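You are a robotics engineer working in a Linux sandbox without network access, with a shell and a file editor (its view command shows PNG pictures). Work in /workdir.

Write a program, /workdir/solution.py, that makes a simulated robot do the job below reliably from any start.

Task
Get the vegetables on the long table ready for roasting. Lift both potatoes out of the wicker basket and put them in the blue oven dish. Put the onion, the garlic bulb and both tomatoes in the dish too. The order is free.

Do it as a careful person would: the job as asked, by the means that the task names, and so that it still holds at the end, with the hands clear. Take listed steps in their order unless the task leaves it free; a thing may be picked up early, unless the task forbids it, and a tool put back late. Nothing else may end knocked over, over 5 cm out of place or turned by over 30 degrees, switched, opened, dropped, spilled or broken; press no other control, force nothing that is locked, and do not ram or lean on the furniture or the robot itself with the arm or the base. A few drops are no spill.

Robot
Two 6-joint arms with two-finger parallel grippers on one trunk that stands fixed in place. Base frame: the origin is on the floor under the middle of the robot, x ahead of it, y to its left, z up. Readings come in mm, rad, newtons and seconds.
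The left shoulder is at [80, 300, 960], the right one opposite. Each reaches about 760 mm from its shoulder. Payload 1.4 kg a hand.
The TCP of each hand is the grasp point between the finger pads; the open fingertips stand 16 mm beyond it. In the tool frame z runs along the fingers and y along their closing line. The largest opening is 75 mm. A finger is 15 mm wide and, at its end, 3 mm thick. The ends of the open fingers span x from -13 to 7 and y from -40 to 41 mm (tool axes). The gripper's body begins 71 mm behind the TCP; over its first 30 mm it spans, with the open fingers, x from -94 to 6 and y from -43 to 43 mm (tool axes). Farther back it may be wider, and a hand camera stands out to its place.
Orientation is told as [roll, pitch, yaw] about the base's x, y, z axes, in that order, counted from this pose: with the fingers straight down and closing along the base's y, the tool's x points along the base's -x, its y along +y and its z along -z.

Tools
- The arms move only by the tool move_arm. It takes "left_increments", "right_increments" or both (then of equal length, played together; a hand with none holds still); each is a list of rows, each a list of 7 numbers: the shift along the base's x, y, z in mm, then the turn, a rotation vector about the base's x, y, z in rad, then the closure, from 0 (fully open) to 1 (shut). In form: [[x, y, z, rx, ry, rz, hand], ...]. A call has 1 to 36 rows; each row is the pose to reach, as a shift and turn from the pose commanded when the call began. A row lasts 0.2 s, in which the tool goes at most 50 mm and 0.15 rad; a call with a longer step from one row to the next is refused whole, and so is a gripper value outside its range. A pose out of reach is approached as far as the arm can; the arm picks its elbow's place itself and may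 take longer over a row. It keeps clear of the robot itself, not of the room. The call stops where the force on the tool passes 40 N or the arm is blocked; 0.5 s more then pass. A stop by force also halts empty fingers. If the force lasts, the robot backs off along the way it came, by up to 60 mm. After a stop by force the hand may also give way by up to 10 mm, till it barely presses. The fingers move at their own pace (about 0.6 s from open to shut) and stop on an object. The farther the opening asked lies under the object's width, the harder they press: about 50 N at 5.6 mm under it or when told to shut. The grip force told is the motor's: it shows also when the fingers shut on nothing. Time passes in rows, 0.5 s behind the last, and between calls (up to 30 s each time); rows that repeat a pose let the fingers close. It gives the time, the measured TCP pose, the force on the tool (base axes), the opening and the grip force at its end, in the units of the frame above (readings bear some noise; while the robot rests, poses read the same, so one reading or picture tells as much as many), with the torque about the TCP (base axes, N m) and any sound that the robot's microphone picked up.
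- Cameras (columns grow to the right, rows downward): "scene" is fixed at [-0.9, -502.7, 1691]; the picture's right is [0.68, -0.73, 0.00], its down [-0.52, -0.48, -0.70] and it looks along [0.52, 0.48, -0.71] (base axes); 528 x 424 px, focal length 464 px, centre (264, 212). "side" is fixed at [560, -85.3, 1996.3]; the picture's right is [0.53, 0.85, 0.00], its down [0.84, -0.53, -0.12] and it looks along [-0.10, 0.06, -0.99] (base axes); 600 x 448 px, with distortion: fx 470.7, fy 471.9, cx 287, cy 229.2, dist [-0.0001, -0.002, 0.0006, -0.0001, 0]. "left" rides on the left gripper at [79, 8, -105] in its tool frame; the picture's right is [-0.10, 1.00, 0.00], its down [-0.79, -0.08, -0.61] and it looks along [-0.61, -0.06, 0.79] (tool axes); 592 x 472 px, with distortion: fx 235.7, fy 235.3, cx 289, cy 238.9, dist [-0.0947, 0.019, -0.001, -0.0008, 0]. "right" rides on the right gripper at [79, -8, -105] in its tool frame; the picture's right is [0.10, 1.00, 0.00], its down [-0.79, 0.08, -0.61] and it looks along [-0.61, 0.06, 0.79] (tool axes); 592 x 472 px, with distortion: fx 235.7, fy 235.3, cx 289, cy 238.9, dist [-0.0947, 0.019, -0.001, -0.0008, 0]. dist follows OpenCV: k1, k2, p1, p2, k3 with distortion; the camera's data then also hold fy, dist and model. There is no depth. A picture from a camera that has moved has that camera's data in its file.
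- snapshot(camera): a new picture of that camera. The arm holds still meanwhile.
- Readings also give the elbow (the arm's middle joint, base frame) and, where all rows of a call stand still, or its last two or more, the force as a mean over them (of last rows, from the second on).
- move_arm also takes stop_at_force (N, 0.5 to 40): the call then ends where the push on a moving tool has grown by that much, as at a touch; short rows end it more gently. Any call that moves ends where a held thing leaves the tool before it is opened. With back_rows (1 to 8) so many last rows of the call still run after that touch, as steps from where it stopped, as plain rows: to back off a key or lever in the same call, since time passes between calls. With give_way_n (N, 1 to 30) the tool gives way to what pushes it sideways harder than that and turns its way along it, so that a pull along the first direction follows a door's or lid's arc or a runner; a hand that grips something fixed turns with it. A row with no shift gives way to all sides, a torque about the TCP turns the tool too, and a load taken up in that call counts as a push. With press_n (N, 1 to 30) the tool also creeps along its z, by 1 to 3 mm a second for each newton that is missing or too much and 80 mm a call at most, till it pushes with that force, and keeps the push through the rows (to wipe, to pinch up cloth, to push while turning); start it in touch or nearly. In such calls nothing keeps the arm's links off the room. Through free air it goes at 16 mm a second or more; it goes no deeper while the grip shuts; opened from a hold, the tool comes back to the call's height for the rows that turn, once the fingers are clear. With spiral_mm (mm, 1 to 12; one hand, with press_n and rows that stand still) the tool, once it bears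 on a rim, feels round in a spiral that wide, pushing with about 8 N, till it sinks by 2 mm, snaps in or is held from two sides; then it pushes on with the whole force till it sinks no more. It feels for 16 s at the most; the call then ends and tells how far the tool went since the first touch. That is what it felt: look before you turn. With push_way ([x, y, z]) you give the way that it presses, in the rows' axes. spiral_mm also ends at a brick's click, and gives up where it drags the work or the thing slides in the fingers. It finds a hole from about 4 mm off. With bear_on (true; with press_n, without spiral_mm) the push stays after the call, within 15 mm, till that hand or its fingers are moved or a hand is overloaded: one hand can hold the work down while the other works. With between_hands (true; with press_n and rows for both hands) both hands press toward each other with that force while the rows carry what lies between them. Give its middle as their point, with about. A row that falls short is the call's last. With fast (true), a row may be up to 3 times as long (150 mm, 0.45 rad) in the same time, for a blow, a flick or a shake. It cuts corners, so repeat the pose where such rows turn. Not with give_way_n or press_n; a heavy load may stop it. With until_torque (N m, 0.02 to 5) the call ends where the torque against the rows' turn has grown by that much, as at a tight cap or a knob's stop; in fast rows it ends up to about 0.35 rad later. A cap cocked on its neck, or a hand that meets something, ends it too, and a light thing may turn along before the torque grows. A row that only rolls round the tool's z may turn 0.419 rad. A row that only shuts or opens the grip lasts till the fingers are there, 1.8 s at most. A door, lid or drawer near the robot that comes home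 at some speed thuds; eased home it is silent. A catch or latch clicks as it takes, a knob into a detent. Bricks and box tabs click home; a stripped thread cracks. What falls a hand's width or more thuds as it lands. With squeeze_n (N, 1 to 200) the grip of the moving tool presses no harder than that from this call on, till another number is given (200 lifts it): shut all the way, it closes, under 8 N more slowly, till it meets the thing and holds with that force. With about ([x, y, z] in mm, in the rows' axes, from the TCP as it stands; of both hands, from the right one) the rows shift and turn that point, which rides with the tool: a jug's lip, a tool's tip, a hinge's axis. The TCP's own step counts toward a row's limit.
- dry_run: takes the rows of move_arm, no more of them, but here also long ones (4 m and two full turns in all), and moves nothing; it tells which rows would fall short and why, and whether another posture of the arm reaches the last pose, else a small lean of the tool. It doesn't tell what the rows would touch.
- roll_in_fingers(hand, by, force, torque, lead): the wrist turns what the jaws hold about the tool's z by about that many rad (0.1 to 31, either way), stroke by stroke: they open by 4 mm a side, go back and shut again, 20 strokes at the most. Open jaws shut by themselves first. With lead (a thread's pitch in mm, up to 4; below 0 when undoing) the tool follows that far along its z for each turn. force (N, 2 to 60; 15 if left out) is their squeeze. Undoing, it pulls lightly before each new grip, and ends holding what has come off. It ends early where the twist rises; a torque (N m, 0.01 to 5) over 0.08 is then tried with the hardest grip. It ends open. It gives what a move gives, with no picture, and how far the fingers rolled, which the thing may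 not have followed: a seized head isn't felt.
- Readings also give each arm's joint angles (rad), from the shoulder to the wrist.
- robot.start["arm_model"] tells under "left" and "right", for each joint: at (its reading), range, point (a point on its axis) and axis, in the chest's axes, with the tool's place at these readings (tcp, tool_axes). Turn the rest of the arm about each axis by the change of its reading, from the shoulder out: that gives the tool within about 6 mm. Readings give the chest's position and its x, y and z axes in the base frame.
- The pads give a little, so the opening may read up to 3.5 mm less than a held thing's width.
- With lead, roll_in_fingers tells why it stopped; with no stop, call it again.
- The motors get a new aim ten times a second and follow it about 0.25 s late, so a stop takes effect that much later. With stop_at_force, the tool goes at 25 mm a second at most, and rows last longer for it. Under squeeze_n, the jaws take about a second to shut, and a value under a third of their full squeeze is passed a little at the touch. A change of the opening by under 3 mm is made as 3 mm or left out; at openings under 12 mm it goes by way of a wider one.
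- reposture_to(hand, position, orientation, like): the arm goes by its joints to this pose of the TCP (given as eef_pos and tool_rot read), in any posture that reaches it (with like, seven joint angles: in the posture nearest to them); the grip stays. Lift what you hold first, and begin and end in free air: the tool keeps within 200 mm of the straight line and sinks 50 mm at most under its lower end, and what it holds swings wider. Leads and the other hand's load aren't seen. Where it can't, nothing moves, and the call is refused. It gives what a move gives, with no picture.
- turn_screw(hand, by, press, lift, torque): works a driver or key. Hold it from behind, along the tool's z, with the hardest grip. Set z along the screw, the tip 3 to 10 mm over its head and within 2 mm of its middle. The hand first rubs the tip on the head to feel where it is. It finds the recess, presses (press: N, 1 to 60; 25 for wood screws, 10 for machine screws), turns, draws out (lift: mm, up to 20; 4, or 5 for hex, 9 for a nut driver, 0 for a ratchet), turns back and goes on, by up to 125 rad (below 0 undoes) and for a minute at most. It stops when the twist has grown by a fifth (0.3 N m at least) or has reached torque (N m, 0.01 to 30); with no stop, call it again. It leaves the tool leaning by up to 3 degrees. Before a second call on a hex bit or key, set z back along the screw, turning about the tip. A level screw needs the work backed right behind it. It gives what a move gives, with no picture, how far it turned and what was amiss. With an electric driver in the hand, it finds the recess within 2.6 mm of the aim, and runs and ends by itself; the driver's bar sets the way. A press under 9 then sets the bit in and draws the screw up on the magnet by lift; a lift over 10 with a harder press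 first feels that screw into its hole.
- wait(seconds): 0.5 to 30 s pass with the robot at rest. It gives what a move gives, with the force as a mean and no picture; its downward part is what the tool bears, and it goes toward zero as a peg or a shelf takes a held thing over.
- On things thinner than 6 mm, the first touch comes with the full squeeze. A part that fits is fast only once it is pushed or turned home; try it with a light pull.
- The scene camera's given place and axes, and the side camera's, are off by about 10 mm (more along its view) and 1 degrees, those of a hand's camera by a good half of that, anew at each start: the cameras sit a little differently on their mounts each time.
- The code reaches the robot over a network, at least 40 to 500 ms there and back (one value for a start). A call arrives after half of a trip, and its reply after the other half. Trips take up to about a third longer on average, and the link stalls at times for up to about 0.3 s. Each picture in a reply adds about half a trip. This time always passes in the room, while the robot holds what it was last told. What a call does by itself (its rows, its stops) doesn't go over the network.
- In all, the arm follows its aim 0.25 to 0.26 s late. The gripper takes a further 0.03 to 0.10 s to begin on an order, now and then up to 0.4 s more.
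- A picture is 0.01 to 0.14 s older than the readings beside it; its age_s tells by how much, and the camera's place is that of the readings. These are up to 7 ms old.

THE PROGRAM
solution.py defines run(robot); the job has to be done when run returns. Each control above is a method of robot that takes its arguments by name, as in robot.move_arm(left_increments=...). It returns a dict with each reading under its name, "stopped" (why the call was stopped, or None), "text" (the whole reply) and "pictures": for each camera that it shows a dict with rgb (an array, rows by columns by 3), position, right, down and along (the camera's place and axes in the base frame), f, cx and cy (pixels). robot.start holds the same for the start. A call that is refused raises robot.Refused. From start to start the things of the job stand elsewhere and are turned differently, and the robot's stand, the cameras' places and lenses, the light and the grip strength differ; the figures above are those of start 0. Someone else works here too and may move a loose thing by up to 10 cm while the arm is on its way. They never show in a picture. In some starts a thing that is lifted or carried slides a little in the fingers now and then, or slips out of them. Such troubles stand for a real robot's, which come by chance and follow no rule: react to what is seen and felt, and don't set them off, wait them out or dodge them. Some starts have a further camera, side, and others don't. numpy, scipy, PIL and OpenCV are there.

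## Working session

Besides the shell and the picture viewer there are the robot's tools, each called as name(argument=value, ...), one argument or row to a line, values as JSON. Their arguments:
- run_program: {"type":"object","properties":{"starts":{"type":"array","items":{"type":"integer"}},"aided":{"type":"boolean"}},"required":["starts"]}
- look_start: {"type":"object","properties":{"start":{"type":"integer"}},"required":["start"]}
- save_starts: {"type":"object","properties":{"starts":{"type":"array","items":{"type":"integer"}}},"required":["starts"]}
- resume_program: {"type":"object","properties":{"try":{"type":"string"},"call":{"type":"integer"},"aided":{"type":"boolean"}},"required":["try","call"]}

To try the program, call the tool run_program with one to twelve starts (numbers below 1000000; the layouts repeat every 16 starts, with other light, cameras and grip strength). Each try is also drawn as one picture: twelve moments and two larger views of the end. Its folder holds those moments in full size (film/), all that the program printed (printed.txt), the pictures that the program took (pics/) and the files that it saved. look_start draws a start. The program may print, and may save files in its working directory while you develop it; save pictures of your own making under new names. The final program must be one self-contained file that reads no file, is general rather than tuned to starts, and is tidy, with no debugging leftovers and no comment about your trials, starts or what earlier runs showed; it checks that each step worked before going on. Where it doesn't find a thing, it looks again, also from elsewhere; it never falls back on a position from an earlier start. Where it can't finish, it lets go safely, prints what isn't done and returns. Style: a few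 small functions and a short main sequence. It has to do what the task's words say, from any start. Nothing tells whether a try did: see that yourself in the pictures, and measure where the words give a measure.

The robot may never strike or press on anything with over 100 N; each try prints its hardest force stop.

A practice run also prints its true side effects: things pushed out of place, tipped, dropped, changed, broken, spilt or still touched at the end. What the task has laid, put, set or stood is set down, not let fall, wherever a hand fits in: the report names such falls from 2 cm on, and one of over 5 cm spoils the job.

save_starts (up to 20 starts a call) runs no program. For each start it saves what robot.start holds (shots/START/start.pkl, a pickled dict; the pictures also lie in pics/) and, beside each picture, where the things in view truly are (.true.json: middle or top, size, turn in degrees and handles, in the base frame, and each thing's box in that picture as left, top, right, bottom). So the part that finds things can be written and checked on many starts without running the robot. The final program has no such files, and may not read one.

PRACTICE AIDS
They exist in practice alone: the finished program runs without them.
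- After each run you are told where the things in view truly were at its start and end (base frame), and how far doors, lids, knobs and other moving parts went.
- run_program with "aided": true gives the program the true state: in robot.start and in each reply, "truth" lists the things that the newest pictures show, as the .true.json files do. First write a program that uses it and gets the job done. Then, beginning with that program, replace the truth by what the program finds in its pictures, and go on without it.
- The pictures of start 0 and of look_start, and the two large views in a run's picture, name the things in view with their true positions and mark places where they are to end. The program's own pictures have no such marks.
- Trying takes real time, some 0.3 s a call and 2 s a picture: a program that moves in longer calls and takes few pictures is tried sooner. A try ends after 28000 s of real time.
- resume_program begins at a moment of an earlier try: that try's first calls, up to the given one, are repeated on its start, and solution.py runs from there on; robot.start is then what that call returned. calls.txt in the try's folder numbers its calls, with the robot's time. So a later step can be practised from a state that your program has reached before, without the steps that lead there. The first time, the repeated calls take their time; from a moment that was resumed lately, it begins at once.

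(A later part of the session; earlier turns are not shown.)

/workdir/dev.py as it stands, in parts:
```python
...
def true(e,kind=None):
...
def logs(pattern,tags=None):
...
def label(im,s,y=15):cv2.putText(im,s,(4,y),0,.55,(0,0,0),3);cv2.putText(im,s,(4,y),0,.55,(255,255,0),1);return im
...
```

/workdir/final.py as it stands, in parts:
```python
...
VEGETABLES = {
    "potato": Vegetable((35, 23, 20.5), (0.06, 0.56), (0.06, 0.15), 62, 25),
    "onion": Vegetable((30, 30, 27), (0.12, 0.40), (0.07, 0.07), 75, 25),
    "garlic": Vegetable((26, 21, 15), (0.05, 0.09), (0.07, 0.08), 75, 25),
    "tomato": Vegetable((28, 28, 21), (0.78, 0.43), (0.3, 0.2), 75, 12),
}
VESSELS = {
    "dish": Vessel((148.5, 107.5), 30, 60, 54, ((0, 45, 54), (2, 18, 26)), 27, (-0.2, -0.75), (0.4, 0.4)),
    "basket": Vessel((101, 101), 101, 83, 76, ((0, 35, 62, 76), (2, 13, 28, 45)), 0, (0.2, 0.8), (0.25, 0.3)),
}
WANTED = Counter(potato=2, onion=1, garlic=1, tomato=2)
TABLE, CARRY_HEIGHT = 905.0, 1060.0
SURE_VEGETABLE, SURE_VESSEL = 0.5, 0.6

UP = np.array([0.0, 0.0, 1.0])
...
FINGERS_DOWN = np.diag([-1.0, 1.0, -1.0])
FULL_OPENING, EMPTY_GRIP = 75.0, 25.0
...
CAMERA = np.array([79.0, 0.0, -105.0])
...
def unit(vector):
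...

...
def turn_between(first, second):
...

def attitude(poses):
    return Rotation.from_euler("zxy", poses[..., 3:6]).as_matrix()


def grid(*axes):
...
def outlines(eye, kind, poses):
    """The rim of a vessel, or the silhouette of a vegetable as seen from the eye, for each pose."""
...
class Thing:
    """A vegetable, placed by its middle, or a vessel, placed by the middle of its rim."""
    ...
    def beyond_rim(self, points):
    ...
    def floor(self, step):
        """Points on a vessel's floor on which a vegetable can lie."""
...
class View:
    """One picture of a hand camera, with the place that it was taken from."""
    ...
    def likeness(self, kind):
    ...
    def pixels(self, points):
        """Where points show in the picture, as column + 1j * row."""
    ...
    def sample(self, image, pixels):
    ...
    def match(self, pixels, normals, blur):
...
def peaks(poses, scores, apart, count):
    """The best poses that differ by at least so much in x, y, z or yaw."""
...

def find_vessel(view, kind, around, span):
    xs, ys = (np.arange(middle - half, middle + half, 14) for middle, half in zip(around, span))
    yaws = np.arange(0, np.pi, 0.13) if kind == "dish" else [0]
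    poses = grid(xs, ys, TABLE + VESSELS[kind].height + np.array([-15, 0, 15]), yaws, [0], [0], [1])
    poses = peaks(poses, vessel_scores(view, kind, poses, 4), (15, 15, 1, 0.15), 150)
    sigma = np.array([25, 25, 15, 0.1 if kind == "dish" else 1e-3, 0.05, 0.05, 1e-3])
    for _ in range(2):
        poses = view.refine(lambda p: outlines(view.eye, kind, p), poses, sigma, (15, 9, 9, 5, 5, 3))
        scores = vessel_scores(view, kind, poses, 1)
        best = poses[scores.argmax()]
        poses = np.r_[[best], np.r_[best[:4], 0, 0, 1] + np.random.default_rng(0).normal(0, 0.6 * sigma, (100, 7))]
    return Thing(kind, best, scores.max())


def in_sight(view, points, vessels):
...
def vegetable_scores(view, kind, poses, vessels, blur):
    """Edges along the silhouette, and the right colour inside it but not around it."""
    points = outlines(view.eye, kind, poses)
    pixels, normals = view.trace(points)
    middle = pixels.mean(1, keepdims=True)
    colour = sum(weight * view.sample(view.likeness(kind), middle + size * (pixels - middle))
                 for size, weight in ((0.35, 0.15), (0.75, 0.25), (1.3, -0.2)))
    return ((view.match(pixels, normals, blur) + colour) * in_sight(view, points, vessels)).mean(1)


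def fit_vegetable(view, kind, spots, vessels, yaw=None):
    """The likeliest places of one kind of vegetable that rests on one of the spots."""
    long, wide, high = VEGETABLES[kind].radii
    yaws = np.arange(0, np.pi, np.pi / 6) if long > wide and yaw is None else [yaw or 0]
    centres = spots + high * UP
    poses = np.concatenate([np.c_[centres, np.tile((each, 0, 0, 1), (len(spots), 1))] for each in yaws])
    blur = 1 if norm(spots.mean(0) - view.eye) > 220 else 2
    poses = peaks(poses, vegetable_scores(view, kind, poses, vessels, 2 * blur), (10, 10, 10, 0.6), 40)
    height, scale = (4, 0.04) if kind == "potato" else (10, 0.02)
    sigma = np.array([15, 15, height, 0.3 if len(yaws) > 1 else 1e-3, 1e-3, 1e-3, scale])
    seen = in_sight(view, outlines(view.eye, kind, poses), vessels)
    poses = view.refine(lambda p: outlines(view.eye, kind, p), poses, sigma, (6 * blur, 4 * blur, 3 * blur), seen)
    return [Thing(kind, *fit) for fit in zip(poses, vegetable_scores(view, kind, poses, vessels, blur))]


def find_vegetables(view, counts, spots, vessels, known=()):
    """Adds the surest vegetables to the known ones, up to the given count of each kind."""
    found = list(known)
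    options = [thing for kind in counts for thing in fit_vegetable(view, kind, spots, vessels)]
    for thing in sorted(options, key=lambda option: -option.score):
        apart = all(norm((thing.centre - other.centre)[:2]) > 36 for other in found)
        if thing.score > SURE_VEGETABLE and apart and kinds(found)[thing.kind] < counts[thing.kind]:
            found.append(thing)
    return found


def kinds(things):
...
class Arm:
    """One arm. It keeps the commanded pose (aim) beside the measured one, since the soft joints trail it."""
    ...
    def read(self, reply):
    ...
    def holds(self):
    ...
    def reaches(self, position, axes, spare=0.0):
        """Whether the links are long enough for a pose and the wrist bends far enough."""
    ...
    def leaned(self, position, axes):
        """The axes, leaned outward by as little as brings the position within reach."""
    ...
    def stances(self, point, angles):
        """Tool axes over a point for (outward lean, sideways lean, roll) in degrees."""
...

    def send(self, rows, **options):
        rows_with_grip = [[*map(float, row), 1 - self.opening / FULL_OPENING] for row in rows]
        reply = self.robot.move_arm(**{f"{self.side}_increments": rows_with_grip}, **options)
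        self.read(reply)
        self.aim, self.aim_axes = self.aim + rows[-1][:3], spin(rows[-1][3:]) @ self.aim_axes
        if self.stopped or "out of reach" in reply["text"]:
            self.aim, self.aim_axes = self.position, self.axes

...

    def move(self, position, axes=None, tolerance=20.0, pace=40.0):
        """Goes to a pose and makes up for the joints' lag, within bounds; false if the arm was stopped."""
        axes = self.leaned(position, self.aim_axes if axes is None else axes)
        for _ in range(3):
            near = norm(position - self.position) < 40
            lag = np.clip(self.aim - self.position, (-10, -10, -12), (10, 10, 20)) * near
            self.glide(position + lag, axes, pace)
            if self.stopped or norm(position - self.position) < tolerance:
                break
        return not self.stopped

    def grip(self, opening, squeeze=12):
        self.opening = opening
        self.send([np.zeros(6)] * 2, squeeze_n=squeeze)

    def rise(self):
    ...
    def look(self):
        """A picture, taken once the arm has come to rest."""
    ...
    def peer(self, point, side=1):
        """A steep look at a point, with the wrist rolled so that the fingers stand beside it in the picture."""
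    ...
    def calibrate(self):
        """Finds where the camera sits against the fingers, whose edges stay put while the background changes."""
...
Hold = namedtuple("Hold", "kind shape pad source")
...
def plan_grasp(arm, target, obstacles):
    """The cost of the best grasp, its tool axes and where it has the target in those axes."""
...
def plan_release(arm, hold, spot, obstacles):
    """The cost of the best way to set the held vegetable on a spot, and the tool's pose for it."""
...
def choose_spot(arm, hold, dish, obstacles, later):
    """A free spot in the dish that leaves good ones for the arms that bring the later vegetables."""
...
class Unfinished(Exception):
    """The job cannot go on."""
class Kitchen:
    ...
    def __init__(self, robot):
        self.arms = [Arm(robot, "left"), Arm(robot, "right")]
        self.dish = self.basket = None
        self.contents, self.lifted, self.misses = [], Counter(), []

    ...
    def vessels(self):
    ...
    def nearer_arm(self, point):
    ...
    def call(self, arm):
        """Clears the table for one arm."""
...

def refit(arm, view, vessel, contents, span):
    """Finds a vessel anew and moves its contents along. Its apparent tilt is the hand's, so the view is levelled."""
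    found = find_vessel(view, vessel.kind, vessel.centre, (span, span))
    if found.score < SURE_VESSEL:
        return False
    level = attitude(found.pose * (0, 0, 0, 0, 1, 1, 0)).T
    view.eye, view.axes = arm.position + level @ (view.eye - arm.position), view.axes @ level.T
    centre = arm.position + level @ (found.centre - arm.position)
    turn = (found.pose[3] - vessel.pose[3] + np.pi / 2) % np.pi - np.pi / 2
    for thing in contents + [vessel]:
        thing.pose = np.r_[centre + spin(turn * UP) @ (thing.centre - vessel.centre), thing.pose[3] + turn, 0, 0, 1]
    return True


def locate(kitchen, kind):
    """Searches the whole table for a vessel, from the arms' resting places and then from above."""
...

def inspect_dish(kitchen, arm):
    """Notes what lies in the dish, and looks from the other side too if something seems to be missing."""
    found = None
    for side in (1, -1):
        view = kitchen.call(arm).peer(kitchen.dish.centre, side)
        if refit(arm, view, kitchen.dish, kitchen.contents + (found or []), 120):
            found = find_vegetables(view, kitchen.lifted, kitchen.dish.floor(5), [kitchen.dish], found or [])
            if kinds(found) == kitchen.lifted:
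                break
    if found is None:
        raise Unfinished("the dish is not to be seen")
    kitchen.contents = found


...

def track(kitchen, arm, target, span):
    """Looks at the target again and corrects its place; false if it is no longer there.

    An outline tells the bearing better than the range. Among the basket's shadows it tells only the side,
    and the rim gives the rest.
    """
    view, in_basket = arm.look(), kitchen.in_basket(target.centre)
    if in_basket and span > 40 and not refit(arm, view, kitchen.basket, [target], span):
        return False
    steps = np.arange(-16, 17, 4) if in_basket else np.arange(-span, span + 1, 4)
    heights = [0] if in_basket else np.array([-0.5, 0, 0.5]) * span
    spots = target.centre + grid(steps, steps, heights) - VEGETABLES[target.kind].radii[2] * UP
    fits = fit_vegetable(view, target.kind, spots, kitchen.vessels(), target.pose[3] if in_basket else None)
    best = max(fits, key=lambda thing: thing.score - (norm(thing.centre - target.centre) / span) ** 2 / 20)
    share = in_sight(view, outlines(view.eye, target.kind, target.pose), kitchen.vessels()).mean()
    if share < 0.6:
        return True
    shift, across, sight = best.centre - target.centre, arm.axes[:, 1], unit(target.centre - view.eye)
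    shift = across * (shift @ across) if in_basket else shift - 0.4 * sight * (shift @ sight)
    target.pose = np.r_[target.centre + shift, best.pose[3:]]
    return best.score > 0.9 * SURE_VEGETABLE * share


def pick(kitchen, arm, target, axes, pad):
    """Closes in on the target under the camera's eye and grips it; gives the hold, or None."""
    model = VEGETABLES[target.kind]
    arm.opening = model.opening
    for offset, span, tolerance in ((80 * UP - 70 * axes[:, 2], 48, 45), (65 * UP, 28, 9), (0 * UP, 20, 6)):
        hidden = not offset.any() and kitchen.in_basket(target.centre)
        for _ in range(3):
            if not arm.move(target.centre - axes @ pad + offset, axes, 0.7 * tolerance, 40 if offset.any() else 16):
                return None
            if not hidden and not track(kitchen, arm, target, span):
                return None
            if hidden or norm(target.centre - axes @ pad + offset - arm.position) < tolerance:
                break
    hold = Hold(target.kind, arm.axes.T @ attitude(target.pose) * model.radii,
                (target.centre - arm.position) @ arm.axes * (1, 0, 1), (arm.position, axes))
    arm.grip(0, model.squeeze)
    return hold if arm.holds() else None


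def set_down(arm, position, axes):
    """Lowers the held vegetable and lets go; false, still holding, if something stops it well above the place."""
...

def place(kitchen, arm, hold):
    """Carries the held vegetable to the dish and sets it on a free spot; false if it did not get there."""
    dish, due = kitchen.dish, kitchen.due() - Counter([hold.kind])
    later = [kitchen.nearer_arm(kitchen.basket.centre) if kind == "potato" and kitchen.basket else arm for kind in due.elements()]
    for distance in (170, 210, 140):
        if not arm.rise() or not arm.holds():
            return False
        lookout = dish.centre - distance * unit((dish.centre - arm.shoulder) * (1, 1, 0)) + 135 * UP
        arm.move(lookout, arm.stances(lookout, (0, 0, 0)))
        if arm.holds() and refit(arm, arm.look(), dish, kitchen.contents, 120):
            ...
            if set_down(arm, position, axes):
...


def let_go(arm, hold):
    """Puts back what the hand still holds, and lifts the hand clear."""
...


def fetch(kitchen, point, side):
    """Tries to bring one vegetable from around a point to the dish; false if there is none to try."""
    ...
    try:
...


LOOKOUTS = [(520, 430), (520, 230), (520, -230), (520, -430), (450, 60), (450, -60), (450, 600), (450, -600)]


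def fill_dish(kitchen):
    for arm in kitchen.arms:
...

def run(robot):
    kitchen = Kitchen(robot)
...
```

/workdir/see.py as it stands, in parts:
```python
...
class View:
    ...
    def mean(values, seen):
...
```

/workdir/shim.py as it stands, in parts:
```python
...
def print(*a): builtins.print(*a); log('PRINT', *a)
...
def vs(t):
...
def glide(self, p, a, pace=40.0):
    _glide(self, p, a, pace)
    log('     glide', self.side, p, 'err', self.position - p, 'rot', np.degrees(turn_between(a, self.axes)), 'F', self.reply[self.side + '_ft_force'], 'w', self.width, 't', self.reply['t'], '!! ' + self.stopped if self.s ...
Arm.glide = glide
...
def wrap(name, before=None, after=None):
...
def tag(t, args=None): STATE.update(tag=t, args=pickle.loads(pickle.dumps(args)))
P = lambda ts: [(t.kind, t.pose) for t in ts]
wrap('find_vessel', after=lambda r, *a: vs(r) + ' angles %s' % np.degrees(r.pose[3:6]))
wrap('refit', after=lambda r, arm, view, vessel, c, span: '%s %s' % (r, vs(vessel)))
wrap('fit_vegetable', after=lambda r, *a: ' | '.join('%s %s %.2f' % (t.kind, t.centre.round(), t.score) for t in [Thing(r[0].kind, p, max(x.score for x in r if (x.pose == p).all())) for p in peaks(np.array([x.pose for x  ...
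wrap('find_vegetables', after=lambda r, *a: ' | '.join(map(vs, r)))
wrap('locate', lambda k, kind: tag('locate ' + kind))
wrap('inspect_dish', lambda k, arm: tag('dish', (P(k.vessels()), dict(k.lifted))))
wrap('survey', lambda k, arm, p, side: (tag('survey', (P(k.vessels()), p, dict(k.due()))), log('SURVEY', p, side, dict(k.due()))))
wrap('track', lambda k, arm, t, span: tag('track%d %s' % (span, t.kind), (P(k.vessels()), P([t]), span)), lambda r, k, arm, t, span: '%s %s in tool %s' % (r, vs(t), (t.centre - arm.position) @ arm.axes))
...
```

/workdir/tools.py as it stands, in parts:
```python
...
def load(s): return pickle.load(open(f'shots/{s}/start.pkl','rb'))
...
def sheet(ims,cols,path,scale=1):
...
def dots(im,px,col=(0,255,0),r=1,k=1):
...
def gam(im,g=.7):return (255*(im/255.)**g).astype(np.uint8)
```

```bash
cd /workdir && cat > t35.py <<'E'
from dev import *
ims=[]
for e in logs('010*','place'):
    v=e['view'];vs,pad,shape=e['args'];d=Thing(*vs[0]);t=true(e,'dish')[0]
    f=find_vessel(v,'dish',d.centre,(120,120));im=gam(e['pic']['rgb'],.8).copy()
    dots(im,v.pixels(outlines(v.eye,'dish',f.pose[None])),r=2)
    ims.append(label(im,'%s #%d %.2f %s'%(e['run'][9:],e['i'],f.score,(f.centre-t.centre).round())))
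    print(e['run'],e['i'],e['tag'],'%.2f'%f.score,(f.centre-t.centre).round(),np.degrees(f.pose[3:6]).round(),'prev',(d.centre-t.centre).round(),np.degrees(d.pose[3]).round())
sheet(ims,5,'v/a.png',.62)
E
OMP_NUM_THREADS=1 python t35.py
```

```text
010_start12 15 place tomato 0.73 [ -4.   7. -12.] [90.  2. -0.] prev [-13.   6. -18.] 90.0
010_start12 22 place tomato 0.80 [ -3.   7. -13.] [90.  1. -0.] prev [-3. -4. -9.] 91.0
010_start12 51 place onion 0.70 [ -5.   7. -11.] [90.  2.  0.] prev [-3. -3. -9.] 91.0
010_start12 62 place garlic 0.83 [ -1.   6. -14.] [89.  0. -2.] prev [-3. -4. -9.] 91.0
010_start12 83 place potato 0.77 [ 4. -5. -4.] [91. -3. -3.] prev [-3. -4. -9.] 91.0
010_start12 89 place potato 0.86 [ 4. -5. -4.] [91. -4. -2.] prev [11.  0. -9.] 91.0
010_start7 15 place tomato 0.80 [  3. -19.  29.] [92. -4. -2.] prev [  2. -22. -15.] 90.0
010_start7 24 place tomato 0.81 [  4. -20.  30.] [93. -5. -4.] prev [-6. -6. 16.] 93.0
010_start7 41 place onion 0.64 [ 40. -36. -27.] [94. -1. -6.] prev [ 1. -5. 17.] 93.0
010_start7 42 place onion 0.61 [  8. -27. -12.] [93. -3. -5.] prev [ 1. -5. 17.] 93.0
010_start7 43 place onion 0.79 [  4. -17.  27.] [93. -5. -3.] prev [ 1. -5. 17.] 93.0
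010_start7 52 place garlic 0.76 [ 90.  -0. -45.] [183.  -3.  -5.] prev [-7. -7. 16.] 93.0
010_start7 53 place garlic 0.70 [ 10. -11.  26.] [93. -4. -3.] prev [-7. -7. 16.] 93.0
010_start7 68 place potato 0.89 [14. -4.  4.] [91. -4. -4.] prev [ 1. -5. 16.] 93.0
010_start7 74 place potato 0.87 [11. -1.  4.] [92. -4. -4.] prev [-1. -3. -8.] 91.0
```

View /workdir/v/a.png

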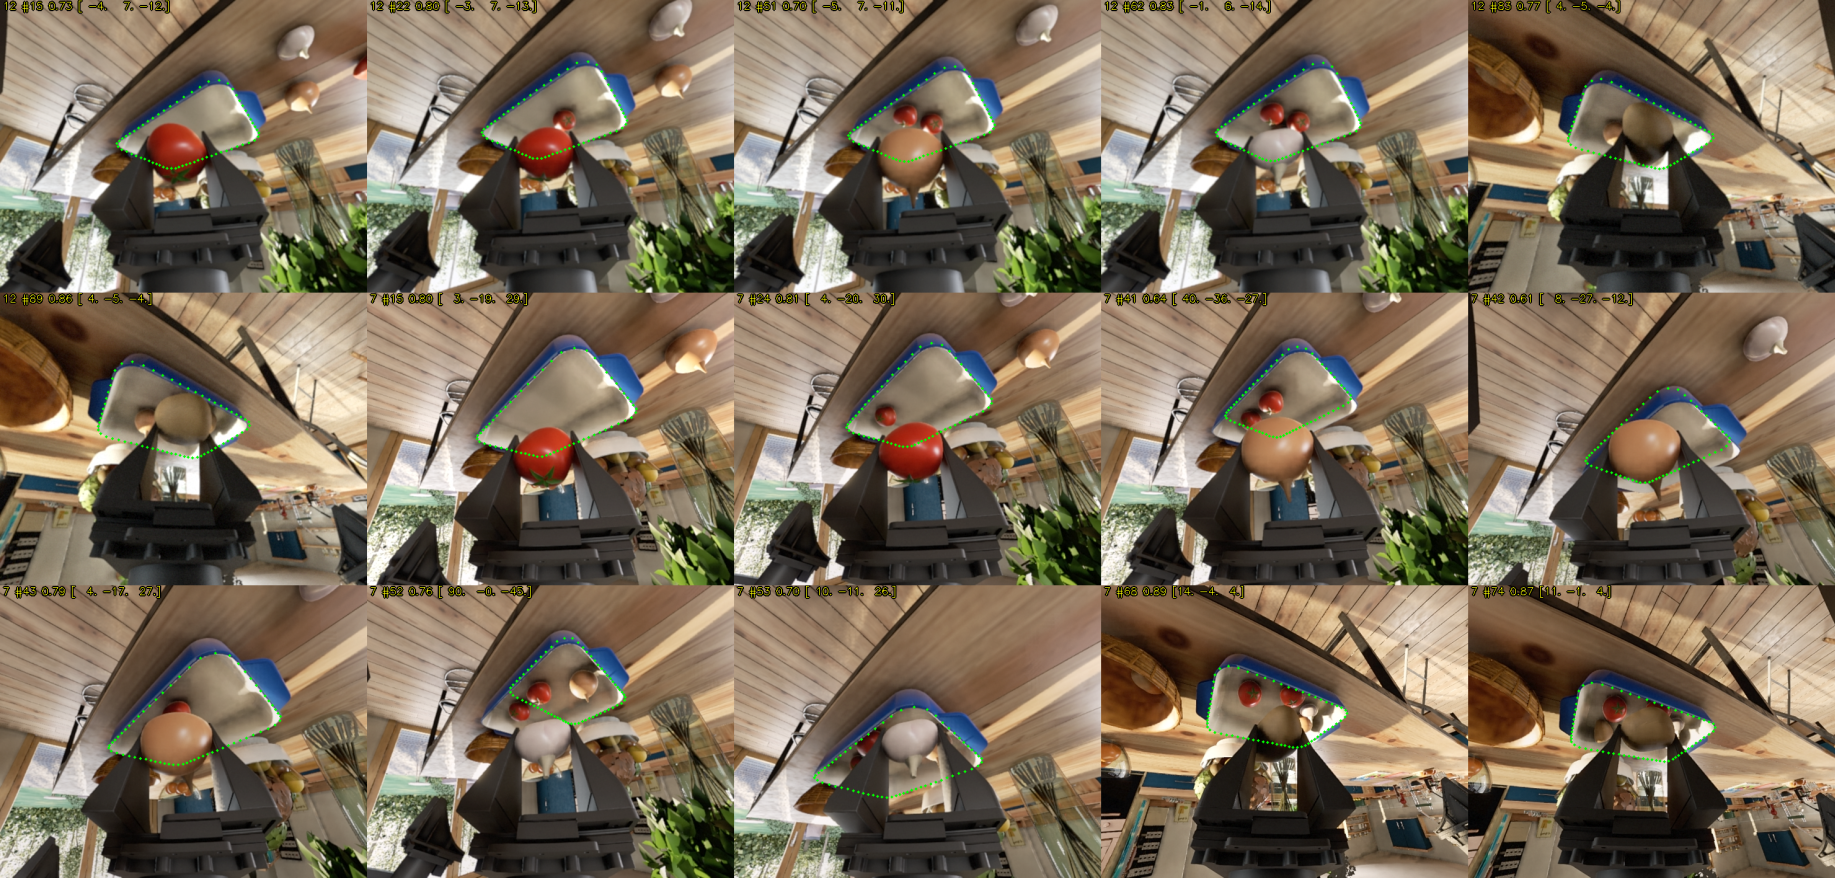

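```bash
cd /workdir && cat > t36.py <<'E'
from dev import *
ims=[]
for e in logs('010*',('track','survey')):
    v=e['view'];vs=e['args'][0];d=Thing(*vs[1]);t=true(e,'basket')
    if not t or e['cam']!='right' or norm((t[0].centre-e['pos'])[:2])>200:continue
    t=t[0]
    f=find_vessel(v,'basket',d.centre,(48,48));im=gam(e['pic']['rgb'],.7).copy()
    dots(im,v.pixels(outlines(v.eye,'basket',f.pose[None])),r=2)
    ims.append(label(im,'%s #%d %s %.2f %s'%(e['run'][9:],e['i'],e['tag'],f.score,(f.centre-t.centre).round())))
    print(e['run'],e['i'],e['tag'],'%.2f'%f.score,(f.centre-t.centre).round(),np.degrees(f.pose[3:6]).round(),'prev',(d.centre-t.centre).round())
sheet(ims,5,'v/a.png',.62)
E
OMP_NUM_THREADS=1 python t36.py; grep -n -A22 "PICK potato" runs/010_start12/log.txt | cut -c1-190 | sed -n 1,200p | grep -v fit_veg | tail -75
```

```text
010_start12 77 survey 1.09 [-9.  0. -3.] [-0. -6.  1.] prev [ -1. -15.   5.]
010_start12 78 track48 potato 0.84 [ 13. -13.   0.] [-0. -0.  3.] prev [-7. 14.  0.]
010_start12 79 track28 potato 0.66 [ 32. -16.  -2.] [-0. -0.  4.] prev [ 18. -13.   2.]
010_start12 80 survey 1.01 [-8.  1. -3.] [-0. -6.  1.] prev [ 18. -13.   2.]
010_start12 81 track48 potato 0.87 [-4. -4.  5.] [-0. -4.  2.] prev [-6. 15.  0.]
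010_start12 82 track28 potato 0.73 [-3. -1.  0.] [-0. -4.  2.] prev [-1.  3.  6.]
010_start12 86 survey 1.02 [-9. -0. -3.] [ 0. -5.  0.] prev [-1.  4.  6.]
010_start12 87 track48 potato 0.89 [ 0. -1.  6.] [ 0. -5.  2.] prev [-9. 13. -2.]
010_start12 88 track28 potato 0.69 [5. 2. 2.] [ 0. -4.  1.] prev [4. 6. 7.]
010_start7 65 survey 1.13 [-10.  -6.   7.] [-0. -5. -0.] prev [ -2. -16.  23.]
010_start7 66 track48 potato 0.99 [  0. -10.  16.] [ 0. -6.  0.] prev [-10.   5.   8.]
010_start7 67 track28 potato 0.80 [-0. -4. 10.] [ 0. -7. -1.] prev [ 1. -0. 19.]
010_start7 71 survey 1.04 [-9. -5.  8.] [ 0. -5. -1.] prev [-0.  1. 19.]
010_start7 72 track48 potato 0.99 [ 1. -9. 14.] [-0. -5. -0.] prev [-10.   8.   7.]
010_start7 73 track28 potato 0.71 [-3.  1. 11.] [-0. -6. -2.] prev [ 0. -1. 11.]
448-SURVEY [520 230] 1 {'potato': 2}
449-     glide left [ 437.6  253.3 1124.8] err [-0.   0.7 -1.2] rot [ 0.3  0.  -0.2] F [-1.7, -0.2, -2.5] w 74.5 t 611.5  
450-    look #76 survey waited 2.6
452-   find_vegetables potato [635.3 144.9 904.8] s0.58 err [ 77.3 443.9 -28.2] (3.3s)
453-     glide left [ 380.  300. 1150.] err [-1.   2.  -0.4] rot [-0.7  0.2  0.3] F [-0.6, -0.2, -0.8] w 74.5 t 621.6  
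454-SURVEY [ 559.3 -344.9  992.8] 1 {'potato': 2}
455-     glide right [ 473.7 -347.9 1124.8] err [-1.   0.9 -0.6] rot [-0.4  0.2  0.5] F [-1.4, 0.7, -1.9] w 75.1 t 626.2  
456-    look #77 survey waited 1.2
457-   find_vessel basket [ 550.9 -329.6  984.5] s1.09 err [-9.1  0.4 -3.5] angles [-0.  -5.7  1. ] (0.5s)
458-   refit True basket [ 553.2 -315.8  988.2] s0.00 err [-6.8 14.2  0.2] (0.5s)
460-   find_vegetables potato [ 552.6 -286.3  932.6] s1.08 err [-5.4 12.7 -0.4] | potato [ 560.4 -346.   933.2] s0.83 err [-0.6 16.  -0.8] (0.3s)
461:PICK potato [ 552.6 -286.3  932.6] s1.08 err [-5.4 12.7 -0.4] lean 15
462-     glide right [ 532.2 -296.7 1086. ] err [-1.4 -0.5  3.3] rot [-0.  -0.4 -0.3] F [-7.0, 0.2, -4.6] w 62.1 t 633.0  
463-    look #78 track48 potato waited 1.2
464-   find_vessel basket [ 573.4 -342.8  988.4] s0.84 err [ 13.4 -12.8   0.4] angles [-0.  -0.1  2.7] (0.4s)
465-   refit True basket [ 578.  -342.7  990.4] s0.00 err [ 18.  -12.7   2.4] (0.4s)
467-   track True potato [ 576.6 -304.4  935.7] s1.08 err [18.6 -5.4  2.7] in tool [ 41.1 -28.4 152.5] (0.5s)
468-     glide right [ 571.5 -304.7 1006.6] err [-3.2  2.3  5.1] rot [ 0.2 -0.3 -0. ] F [-4.7, 0.8, -0.1] w 62.1 t 636.8  
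469-     glide right [ 574.7 -306.9 1001.4] err [-2.4  2.5  5. ] rot [ 0.2 -0.3 -0.1] F [-3.8, 1.1, -1.0] w 62.1 t 638.4  
470-    look #79 track28 potato waited 1.3
472-   track True potato [ 576.2 -300.   936.2] s1.08 err [18.2 -1.   3.2] in tool [28.  -4.3 64.3] (0.2s)
473-     glide right [ 571.1 -300.3  942.1] err [-0.7 -0.3  2. ] rot [ 0.2 -0.6  0.1] F [3.0, -0.5, 3.1] w 62.1 t 642.1  
474-     grip 0 0.0 18.3 !! stopped in row 1 (right hand): the held thing left the tool; the commanded pose is now the measured one
475-   pick None (0.7s)
476-PRINT The potato did not get into the dish; looking again.
477-     grip 55 55.4 0.0 
478-     glide right [ 574.4 -301.6 1060. ] err [-0.2  0.5 -2.3] rot [-0.2  0.6  0.1] F [1.4, 1.1, -0.5] w 55.4 t 649.3  
479-SURVEY [ 578.  -342.7  990.4] 1 {'potato': 2}
480-     glide right [ 485.7 -345.8 1121.7] err [ 2.   0.2 -2.3] rot [-0.2  0.3  0.4] F [4.2, -0.3, 4.1] w 75.1 t 653.9  
481-    look #80 survey waited 1.2
482-   find_vessel basket [ 552.2 -329.   984.9] s1.01 err [-7.8  1.  -3.1] angles [-0.  -6.1  0.9] (0.4s)
483-   refit True basket [ 554.2 -315.   988.4] s0.00 err [-5.8 15.   0.4] (0.4s)
--
486:PICK potato [ 559.6 -346.1  933.4] s0.83 err [-1.4 15.9 -0.6] lean 15
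487-     glide right [ 536.4 -343.9 1086.7] err [-1.7  0.   2.1] rot [ 0.4  0.2 -0.4] F [-0.8, 0.2, -0.5] w 62.9 t 660.4  
488-    look #81 track48 potato waited 1.2
489-   find_vessel basket [ 555.9 -333.5  992.7] s0.87 err [-4.1 -3.5  4.7] angles [-0.  -4.1  1.9] (0.4s)
490-   refit True basket [ 559.1 -326.8  994.4] s0.00 err [-0.9  3.2  6.4] (0.4s)
492-   track True potato [ 563.8 -364.3  939.3] s0.83 err [ 2.8 -2.3  5.3] in tool [ 52.8 -18.4 143.3] (0.5s)
493-     glide right [ 558.7 -363.9 1010. ] err [-1.4  3.3  6.3] rot [-0.1 -0.5  0. ] F [1.8, -0.6, 1.4] w 62.9 t 664.2  
494-     glide right [ 560.1 -367.1 1003.6] err [-1.2  2.8  5.6] rot [-0.1 -0.4 -0.1] F [0.5, 0.5, 1.4] w 62.9 t 665.8  
495-    look #82 track28 potato waited 1.3
497-   track True potato [ 563.5 -367.1  939.3] s0.83 err [ 2.5 -5.1  5.3] in tool [25.5 -1.8 65.1] (0.2s)
498-     glide right [ 558.4 -366.6  945. ] err [0.1 1.8 6.2] rot [-0.  -0.8 -0.1] F [-3.4, 0.2, -0.6] w 62.9 t 669.5  
499-     glide right [ 558.4 -368.4  938.8] err [ 0.7  3.1 10.7] rot [ 0.1 -1.1 -0.1] F [10.2, -1.5, 7.2] w 62.9 t 671.1  
500-     glide right [ 557.7 -369.8  934.3] err [ 1.4  4.8 13.8] rot [ 0.1 -1.6 -0.1] F [6.0, 0.4, 6.0] w 62.9 t 672.7  
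501-     grip 0 45.4 21.2 
502-   pick [-1.6 -0.   9.8] (0.8s)
503-     glide right [ 557.7 -369.8 1060. ] err [-2.6  3.2 -6.3] rot [0.2 1.8 0.3] F [6.0, -1.3, 0.8] w 40.8 t 676.9  
504-     glide right [ 388.1 -116.7 1090.6] err [-0.7 -1.3 -2.5] rot [-0.5  0.9 -0.1] F [-2.6, -2.0, -5.6] w 40.8 t 680.3  
505-    look #83 place potato waited 1.3
506-   find_vessel dish [544.2 -34.5 960.6] s0.77 err [ 4.2 -4.5 -4.4] angles [91.  -3.1 -2.7] (1.4s)
507-   refit True dish [538.1 -27.3 958.1] s0.00 err [-1.9  2.7 -6.9] (1.4s)
508-   choose_spot [-31.3  74.5 -54. ] cost 11 lean 29 (0.5s)
--
532:PICK potato [ 531.8 -297.1  930.1] s1.00 err [-4.2 12.9 -2.9] lean 17
533-     glide right [ 519.7 -319.6 1079.5] err [-1.4 -0.3  2.9] rot [ 0.1 -0.1 -0.3] F [2.8, -1.0, 2.9] w 62.9 t 712.5  
534-    look #87 track48 potato waited 1.3
535-   find_vessel basket [ 560.3 -332.1  994.3] s0.89 err [ 0.3 -1.1  6.3] angles [ 0.  -4.8  2.3] (0.4s)
536-   refit True basket [ 563.8 -324.9  995.4] s0.00 err [3.8 6.1 7.4] (0.4s)
538-   track True potato [ 543.8 -303.7  939.3] s1.00 err [7.8 6.3 6.3] in tool [ 46.4   8.2 138.3] (0.5s)
539-     glide right [ 539.8 -306.8 1007. ] err [-1.1 -0.2  6.4] rot [-0.1 -0.8  0.1] F [-9.8, -0.1, -4.2] w 62.9 t 716.4  
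540-     glide right [ 540.9 -306.6 1000.6] err [-1.6  0.   2.9] rot [ 0.  -0.1  0. ] F [1.5, 0.4, 1.5] w 62.9 t 717.9  
541-    look #88 track28 potato waited 1.3
543-   track True potato [ 543.1 -302.8  939.4] s1.00 err [7.1 7.2 6.4] in tool [21.3 -0.8 60.7] (0.2s)
544-     glide right [ 539.1 -305.9  942. ] err [-0.8  0.2  5. ] rot [ 0.  -0.3  0.1] F [-10.7, 0.6, -3.8] w 62.9 t 721.6  
545-     glide right [ 539.8 -306.2  937.1] err [-1.  -0.   5.9] rot [ 0.1 -0.2  0. ] F [0.0, -0.1, 1.1] w 62.9 t 723.2  
546-     grip 0 45.1 12.4 
547-   pick [-4.1 -0.   5.1] (0.7s)
548-     glide right [ 539.8 -306.2 1060. ] err [-2.1 -0.8 -5.8] rot [-0.5  1.3 -0.2] F [-6.1, 1.2, -6.2] w 40.2 t 727.4  
549-     glide right [ 402.1 -111.9 1091. ] err [-1.  -0.3 -4.6] rot [-0.6  1.   0.1] F [0.3, -2.2, -1.9] w 40.2 t 730.2  
550-    look #89 place potato waited 1.3
551-   find_vessel dish [543.7 -35.  961.2] s0.86 err [ 3.7 -5.  -3.8] angles [90.8 -3.6 -2.4] (1.5s)
552-   refit True dish [538.3 -26.9 960.4] s0.00 err [-1.7  3.1 -4.6] (1.5s)
553-   choose_spot [-28.9 -75.4 -54. ] cost 5 lean 13 (0.3s)
```

View /workdir/v/a.png

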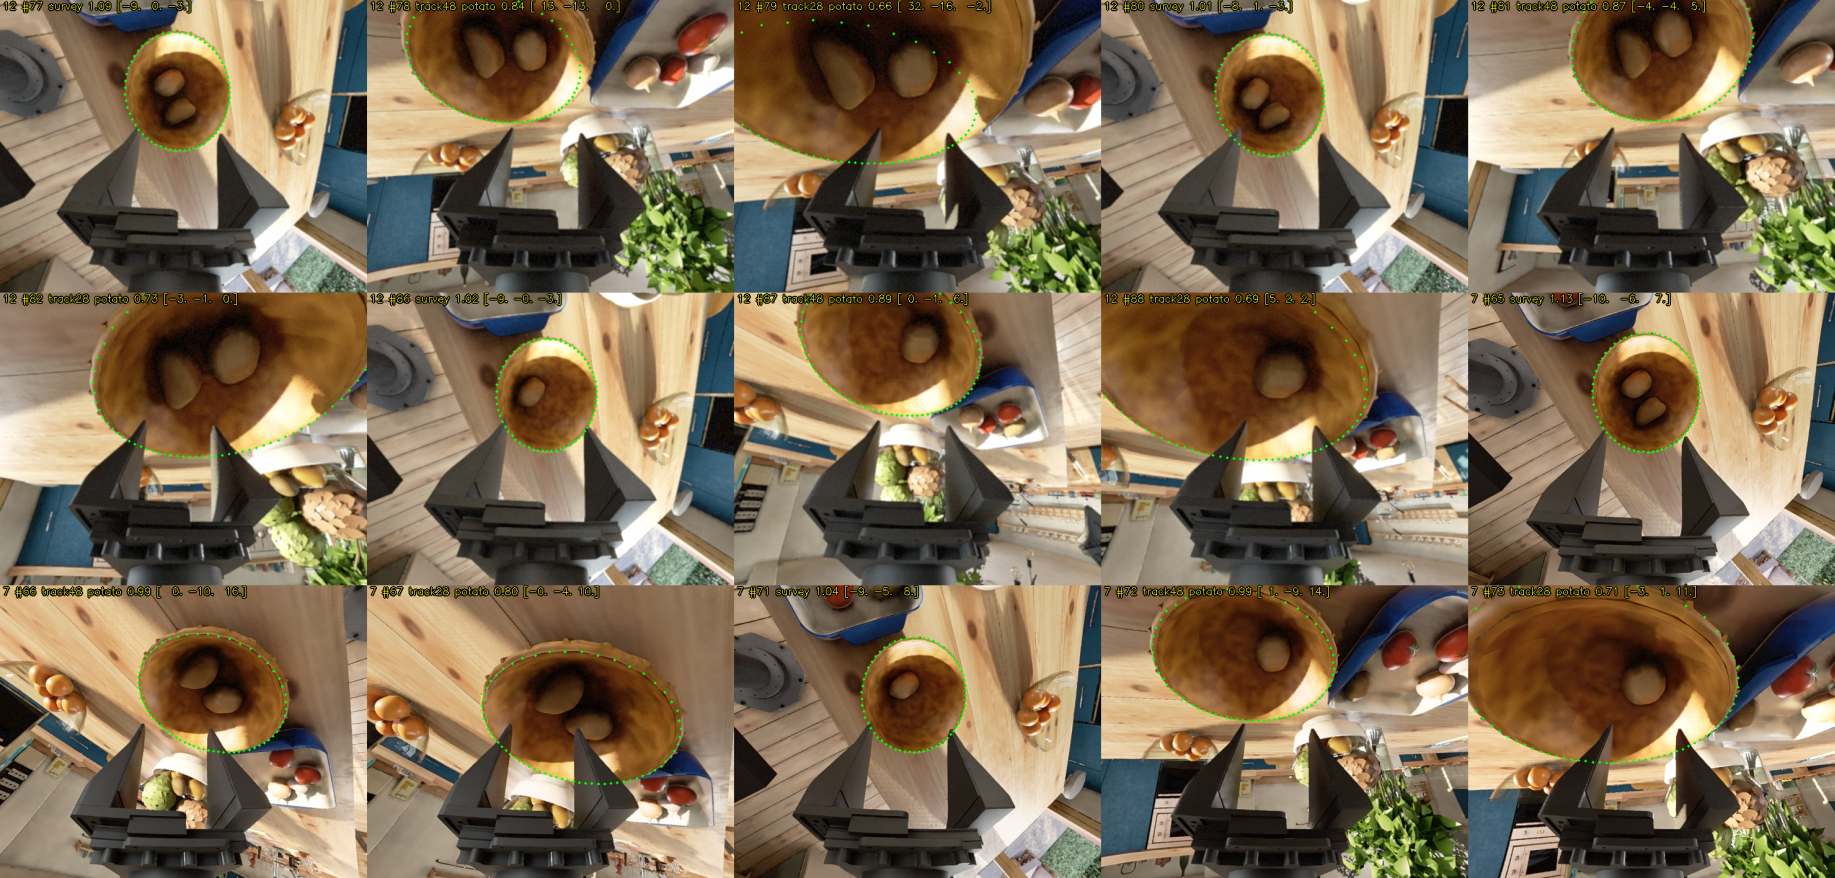

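```bash
cd /workdir && cat > t37.py <<'E'
from dev import *
e=next(logs('011_start13','survey'));pic=e['pic'];loc=(np.array([pic['right'],pic['down'],pic['along']])@e['axes'],(pic['position']-e['pos'])@e['axes'])
class R: start=load(0)
arms=[Arm(R,'left'),Arm(R,'right')]
def view(point,side):
    arm=arms[int(point[1]<0)];point,roll=np.r_[point[:2],TABLE+25],side*arm.sign
    axes=arm.stances(point,grid(range(0,60,2),[-12*roll],[105*roll]));positions=point-axes@(CAMERA+335*np.array([-0.34,0,0.94]))
    k=arm.reaches(positions,axes,10).argmax();a=loc[0]@axes[k].T
    return arm,View(dict(pic,position=positions[k]+axes[k]@loc[1],right=a[0],down=a[1],along=a[2])),k
xs=np.arange(740,320,-30);ys=np.arange(750,-751,-25)
for side in(1,-1):
    M=np.full((len(xs),len(ys)),'.',dtype='U1');G=grid(xs,ys,[930])
    for n,p in list(enumerate([(520,430),(520,230),(520,-230),(520,-430),(480,40),(480,-40),(480,620),(480,-620)]))[::-1]:
        arm,v,k=view(np.array(p,float),side);px=v.pixels(G)
        ok=(px.imag>30)&(px.imag<235)&(abs(px.real-296)<260)&(norm(G-arm.shoulder,axis=1)<720)&(abs(G[:,:2]-p).max(1)<190)
        M.ravel()[ok]=str(n)
    print(side)
    for x,r in zip(xs,M):print(x,''.join(r))
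E
python t37.py
```

```text
1
740 .............................................................
710 .............................................................
680 ......00000000000011111111111.....222222222222333333333......
650 ..666600000000000011111111114444422222222222223333333337777..
620 6666660000000000000111111111444442222222222223333333333777777
590 6666660000000000000111111111444442222222222223333333333777777
560 6666666000000000000111111111444442222222222233333333333777777
530 6666666600000000000011111111444442222222222233333333337777777
500 6666666660000000000011111114444442222222222233333333777777777
470 6666666666000000000001111114444442222222222333333337777777777
440 .666666666600000000001111114444442222222222333333377777777777
410 ...66666666000000000011111144444422222222233333337777777777..
380 ....6666666600000000011111144444422222222233333377777777.....
350 ......66666660000000011111144444422222222233333.777777.......
-1
740 .............................................................
710 .............................................................
680 ......00000000000001111111111...22222222222223333333333......
650 ..666600000000000011111111111444222222222222233333333337777..
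620 6666666000000000001111111111144442222222222223333333333777777
590 6666666000000000001111111111444444222222222222333333333777777
560 6666666000000000001111111114444444222222222222333333333777777
530 6666666000000000011111111114444444422222222222333333337777777
500 6666666000000000011111111144444444442222222222333333337777777
470 6666666000000000011111111444444444442222222222333333337777777
440 6666666000000000011111114444444444555222222222233333377777777
410 6666666000000000111111144444444455555222222222233333377777777
380 666666600000000011111144444444.55555552222222223333337777777.
350 .666666000000000111114444444....555555522222222333333777777..
```

```bash
cd /workdir && cp final.py final_v1.py && python - <<'E'
s=open('final.py').read()
def rep(a,b):
    global s
    assert s.count(a)==1,(s.count(a),a)
    s=s.replace(a,b)
def between(a,b,new):
    global s
    i=s.index(a);j=s.index(b,i);s=s[:i]+new+s[j:]
rep('''SURE_VEGETABLE, SURE_VESSEL = 0.5, 0.6
''','''SURE_VEGETABLE, SURE_VESSEL = 0.57, 0.6
LOOKOUTS = np.array([(520, 430), (520, 230), (520, -230), (520, -430), (480, 40), (480, -40), (480, 620), (480, -620)])
''')
rep('''LOOKOUTS = [(520, 430), (520, 230), (520, -230), (520, -430), (450, 60), (450, -60), (450, 600), (450, -600)]


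''','')
rep('''def attitude(poses):''','''def tool_axes(angles):
    return Rotation.from_euler("XYZ", angles).as_matrix() @ FINGERS_DOWN


def tool_angles(axes):
    """Two leans and the wrist's roll; changing these evenly keeps the wrist within its range."""
    return Rotation.from_matrix(axes @ FINGERS_DOWN).as_euler("XYZ")


def attitude(poses):''')
between('def find_vessel','    poses = peaks(poses, vessel_scores','''def find_vessel(view, kind, around, span, yaw=None):
    xs, ys = (np.arange(middle - half, middle + half, 14) for middle, half in zip(around, span))
    yaws = [0] if kind == "basket" else np.arange(0, np.pi, 0.13) if yaw is None else yaw + np.arange(-4, 5) * 0.13
    poses = grid(xs, ys, TABLE + VESSELS[kind].height + np.arange(-30, 31, 15), yaws, [0], [0], [1])
''')
between('    colour = sum(weight * view.sample','def fit_vegetable','''    core, skin, halo = (view.sample(view.likeness(kind), middle + size * (pixels - middle)) for size in (0.35, 0.75, 1.3))
    seen = in_sight(view, points, vessels)
    colour = np.minimum(((0.4 * core + 0.6 * skin) * seen).mean(1), 0.3 * seen.mean(1))
    return ((view.match(pixels, normals, blur) - 0.2 * halo) * seen).mean(1) + colour


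''')
rep('def find_vegetables(view, counts, spots, vessels, known=()):','def find_vegetables(view, counts, spots, vessels, sure=SURE_VEGETABLE, known=()):')
rep('if thing.score > SURE_VEGETABLE and apart','if thing.score > sure and apart')
between('    def send(self','    def move(self','''    def send(self, poses, **options):
        """Plays rows of position and tool angles."""
        closure = 1 - self.opening / FULL_OPENING
        rows = [np.r_[pose[:3] - self.aim, turn_between(self.aim_axes, tool_axes(pose[3:])), closure].tolist() for pose in poses]
        reply = self.robot.move_arm(**{f"{self.side}_increments": rows}, **options)
        self.read(reply)
        self.stopped = self.stopped or "out of reach" in reply["text"]
        self.aim, self.aim_axes = (self.position, self.axes) if self.stopped else (poses[-1][:3], tool_axes(poses[-1][3:]))

    def glide(self, position, axes, pace=40.0):
        """Commands a straight move that starts and ends gently, at up to pace mm a row."""
        path = np.linspace(np.r_[self.aim, tool_angles(self.aim_axes)], np.r_[position, tool_angles(axes)], 30)
        for pose in path[1:]:
            pose[3:] = tool_angles(self.leaned(pose[:3], tool_axes(pose[3:])))
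        effort = np.r_[0, np.cumsum(norm(np.diff(path, axis=0) / np.repeat((pace, 0.105), 3), axis=1))]
        count = int(effort[-1]) + 5
        speed = np.minimum(np.minimum(np.arange(count), np.arange(count)[::-1]) + 0.5, 4)
        marks = np.cumsum(speed) / speed.sum() * effort[-1]
        poses = np.stack([np.interp(marks, effort, column) for column in path.T], -1)
        for part in np.array_split(poses, 1 + count // 30):
            self.send(part)
            if self.stopped:
                break

''')
rep('self.send([np.zeros(6)] * 2, squeeze_n=squeeze)','self.send([np.r_[self.aim, tool_angles(self.aim_axes)]] * 2, squeeze_n=squeeze)')
rep('self.contents, self.lifted, self.misses = [], Counter(), []','self.contents, self.misses = [], []')
rep('''def refit(arm, view, vessel, contents, span):''','''def refit(arm, view, vessel, contents):''')
rep('found = find_vessel(view, vessel.kind, vessel.centre, (span, span))','found = find_vessel(view, vessel.kind, vessel.centre, (125, 125), vessel.pose[3])')
between('def inspect_dish','def track','''def inspect_dish(kitchen, arm, expected):
    """Notes what lies in the dish, and looks from the other side too if something seems to be missing."""
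    dish, found, seen = kitchen.dish, [], False
    for side in (1, -1):
        view = kitchen.call(arm).peer(dish.centre, side)
        if refit(arm, view, dish, found):
            found, seen = find_vegetables(view, expected, dish.floor(5), [dish], known=found), True
        if seen and kinds(found) == expected:
            break
    if not seen:
        raise Unfinished("the dish is not to be seen")
    kitchen.contents = found


def survey(kitchen, arm, point, side, sure):
    """The vegetables still due that lie around a point, in the basket or on the table."""
    view = arm.peer(point, side)
    if kitchen.in_basket(point) and refit(arm, view, kitchen.basket, []):
        return find_vegetables(view, Counter(potato=kitchen.due()["potato"]), kitchen.basket.floor(4), kitchen.vessels())
    spots = np.r_[point[:2], TABLE] + grid(range(-190, 191, 6), range(-190, 191, 6), (-20, 0, 20))
    spots = spots[(norm(spots - arm.shoulder, axis=1) < 720) & (view.pixels(spots + 25 * UP).imag < view.picture["cy"] + 15)]
    spots = spots[np.all([vessel.beyond_rim(spots) > 10 for vessel in kitchen.vessels()], 0)]
    return find_vegetables(view, kitchen.due(), spots, kitchen.vessels(), sure)


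''')
rep('not refit(arm, view, kitchen.basket, [target], span)','not refit(arm, view, kitchen.basket, [target])')
between('def pick','    hold = Hold(','''def pick(kitchen, arm, target, axes, pad):
    """Closes in on the target under the camera's eye and grips it; gives the hold, or None."""
    model, in_basket = VEGETABLES[target.kind], kitchen.in_basket(target.centre)
    arm.opening = model.opening
    standoff = (kitchen.basket if in_basket else target).centre + 80 * UP + axes @ (25, 0, -70)
    if not (arm.move(standoff, axes, 30) and track(kitchen, arm, target, 48)):
        return None
    for above, span, tolerance, pace in ((65, 28, 9, 40), (0, 20, 6, 16)):
        offset = above * UP - axes @ pad
        for _ in range(3):
            if not arm.move(target.centre + offset, axes, 0.7 * tolerance, pace):
                return None
            if in_basket and not above:
                break
            if not track(kitchen, arm, target, span):
                return None
            if norm(target.centre + offset - arm.position) < tolerance:
                break
''')
between('def place','def let_go','''def sight_dish(kitchen, arm):
    """Finds the dish past the held vegetable, from one place after another until two views agree."""
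    dish, centres = kitchen.dish, []
    for distance in (180, 150, 210, 120, 165):
        lookout = dish.centre - distance * unit((dish.centre - arm.shoulder) * (1, 1, 0)) + 135 * UP
        arm.move(lookout, arm.stances(lookout, (0, 0, 0)))
        if arm.holds() and refit(arm, arm.look(), dish, kitchen.contents):
            if any(norm(dish.centre - centre) < 15 for centre in centres):
                return arm.holds()
            centres.append(dish.centre)
        if not arm.holds():
            break
    return False


def place(kitchen, arm, hold):
    """Carries the held vegetable to the dish and sets it on a free spot; false if it did not get there."""
    due = kitchen.due() - Counter([hold.kind])
    later = [kitchen.nearer_arm(kitchen.basket.centre if kind == "potato" and kitchen.basket else LOOKOUTS[0]) for kind in due.elements()]
    for _ in range(3):
        if not (arm.rise() and arm.holds() and sight_dish(kitchen, arm)):
            break
        obstacles = kitchen.vessels() + kitchen.contents
        _, position, axes = plan_release(arm, hold, choose_spot(arm, hold, kitchen.dish, obstacles, later), obstacles)
        if set_down(arm, position, axes):
            return True
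    return False


''')
between('def fetch','def run(','''def fetch(kitchen, point, side, sure):
    """Tries to bring one vegetable from around a point to the dish; false if there is none to try."""
    arm = kitchen.call(kitchen.nearer_arm(point))
    things = survey(kitchen, arm, point, side, sure)
    plans = [(*plan_grasp(arm, thing, kitchen.vessels() + [other for other in things if other is not thing]), thing)
             for thing in things if sum(norm(thing.centre - miss) < 30 for miss in kitchen.misses) < 2]
    cost, axes, pad, target = min(plans, key=lambda plan: plan[0], default=(np.inf, None, None, None))
    if cost >= 1e6:
        return False
    seen_at, hold = target.centre, None
    try:
        hold = pick(kitchen, arm, target, axes, pad)
        placed = hold and place(kitchen, arm, hold)
    finally:
        let_go(arm, hold)
    if placed:
        kitchen.placed[target.kind] += 1
        inspect_dish(kitchen, arm, kitchen.placed & WANTED)
    else:
        print(f"The {target.kind} did not get into the dish; looking again.")
        kitchen.misses.append(seen_at)
    return True


def fill_dish(kitchen):
    for arm in kitchen.arms:
        arm.rise()
    for arm in kitchen.arms:
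        arm.calibrate()
    kitchen.dish, kitchen.basket = locate(kitchen, "dish"), locate(kitchen, "basket")
    if not kitchen.dish:
        raise Unfinished("the dish was not found")
    for side, sure in ((1, 0.8), (-1, 0.78), (1, 0.7)):
        kitchen.misses = []
        for _ in range(6):
            if not (kitchen.basket and kitchen.due()["potato"] and fetch(kitchen, kitchen.basket.centre, side, sure)):
                break
        for point in LOOKOUTS:
            for _ in range(10):
                if not (kitchen.due() and fetch(kitchen, point, side, sure)):
                    break
        if kitchen.due():
            inspect_dish(kitchen, kitchen.nearer_arm(kitchen.dish.centre), WANTED)


''')
rep('self.contents, self.misses = [], []','self.contents, self.placed, self.misses = [], Counter(), []')
open('final.py','w').write(s)
t=open('shim.py').read()
t=t.replace("lambda r, arm, view, vessel, c, span:","lambda r, arm, view, vessel, c:")
t=t.replace("lambda k, arm: tag('dish', (P(k.vessels()), dict(k.lifted)))","lambda k, arm, ex: tag('dish', (P(k.vessels()), dict(ex)))")
t=t.replace("lambda k, arm, p, side: (tag","lambda k, arm, p, side, sure: (tag")
t=t.replace("wrap('find_vegetables', after=lambda r, *a:","wrap('find_vegetables', after=lambda r, *a, **k:")
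t=t.replace("'!! ' + self.stopped if self.stopped else ''","'!! %s' % self.stopped if self.stopped else ''")
open('shim.py','w').write(t)
E
cat > t38.py <<'E'
from dev import *
import time
for e in logs('010*','place'):
    v=e['view'];vs,pad,shape=e['args'];d=Thing(*vs[0]);t=true(e,'dish')[0];t0=time.time()
    f=find_vessel(v,'dish',d.centre,(125,125),d.pose[3])
    print(e['run'],e['i'],e['tag'],'%.2f'%f.score,(f.centre-t.centre).round(),np.degrees(f.pose[3:6]).round(),'%.1f'%(time.time()-t0))
E
OMP_NUM_THREADS=1 python t38.py
```

```text
010_start12 15 place tomato 0.73 [ -4.   7. -12.] [90.  1. -0.] 1.1
010_start12 22 place tomato 0.80 [ -3.   7. -13.] [90.  1. -0.] 0.9
010_start12 51 place onion 0.71 [ -5.   7. -11.] [90.  2.  0.] 0.9
010_start12 62 place garlic 0.83 [ -1.   6. -14.] [89. -0. -2.] 1.0
010_start12 83 place potato 0.77 [ 4. -5. -4.] [91. -3. -3.] 1.0
010_start12 89 place potato 0.86 [ 4. -5. -4.] [91. -4. -2.] 0.9
010_start7 15 place tomato 0.80 [  3. -19.  29.] [92. -4. -2.] 0.9
010_start7 24 place tomato 0.81 [  3. -19.  32.] [92. -4. -2.] 0.9
010_start7 41 place onion 0.73 [  5. -20.  30.] [93. -5. -4.] 0.9
010_start7 42 place onion 0.64 [ 30. -42. -53.] [93. -4. -1.] 0.9
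010_start7 43 place onion 0.80 [  4. -17.  27.] [93. -5. -3.] 0.9
010_start7 52 place garlic 0.73 [ -2. -18.  33.] [92. -4. -2.] 1.0
010_start7 53 place garlic 0.70 [ 10. -11.  26.] [93. -4. -3.] 1.0
010_start7 68 place potato 0.89 [14. -4.  4.] [92. -4. -4.] 0.9
010_start7 74 place potato 0.87 [ 7. -2.  3.] [92. -4. -5.] 1.0
```

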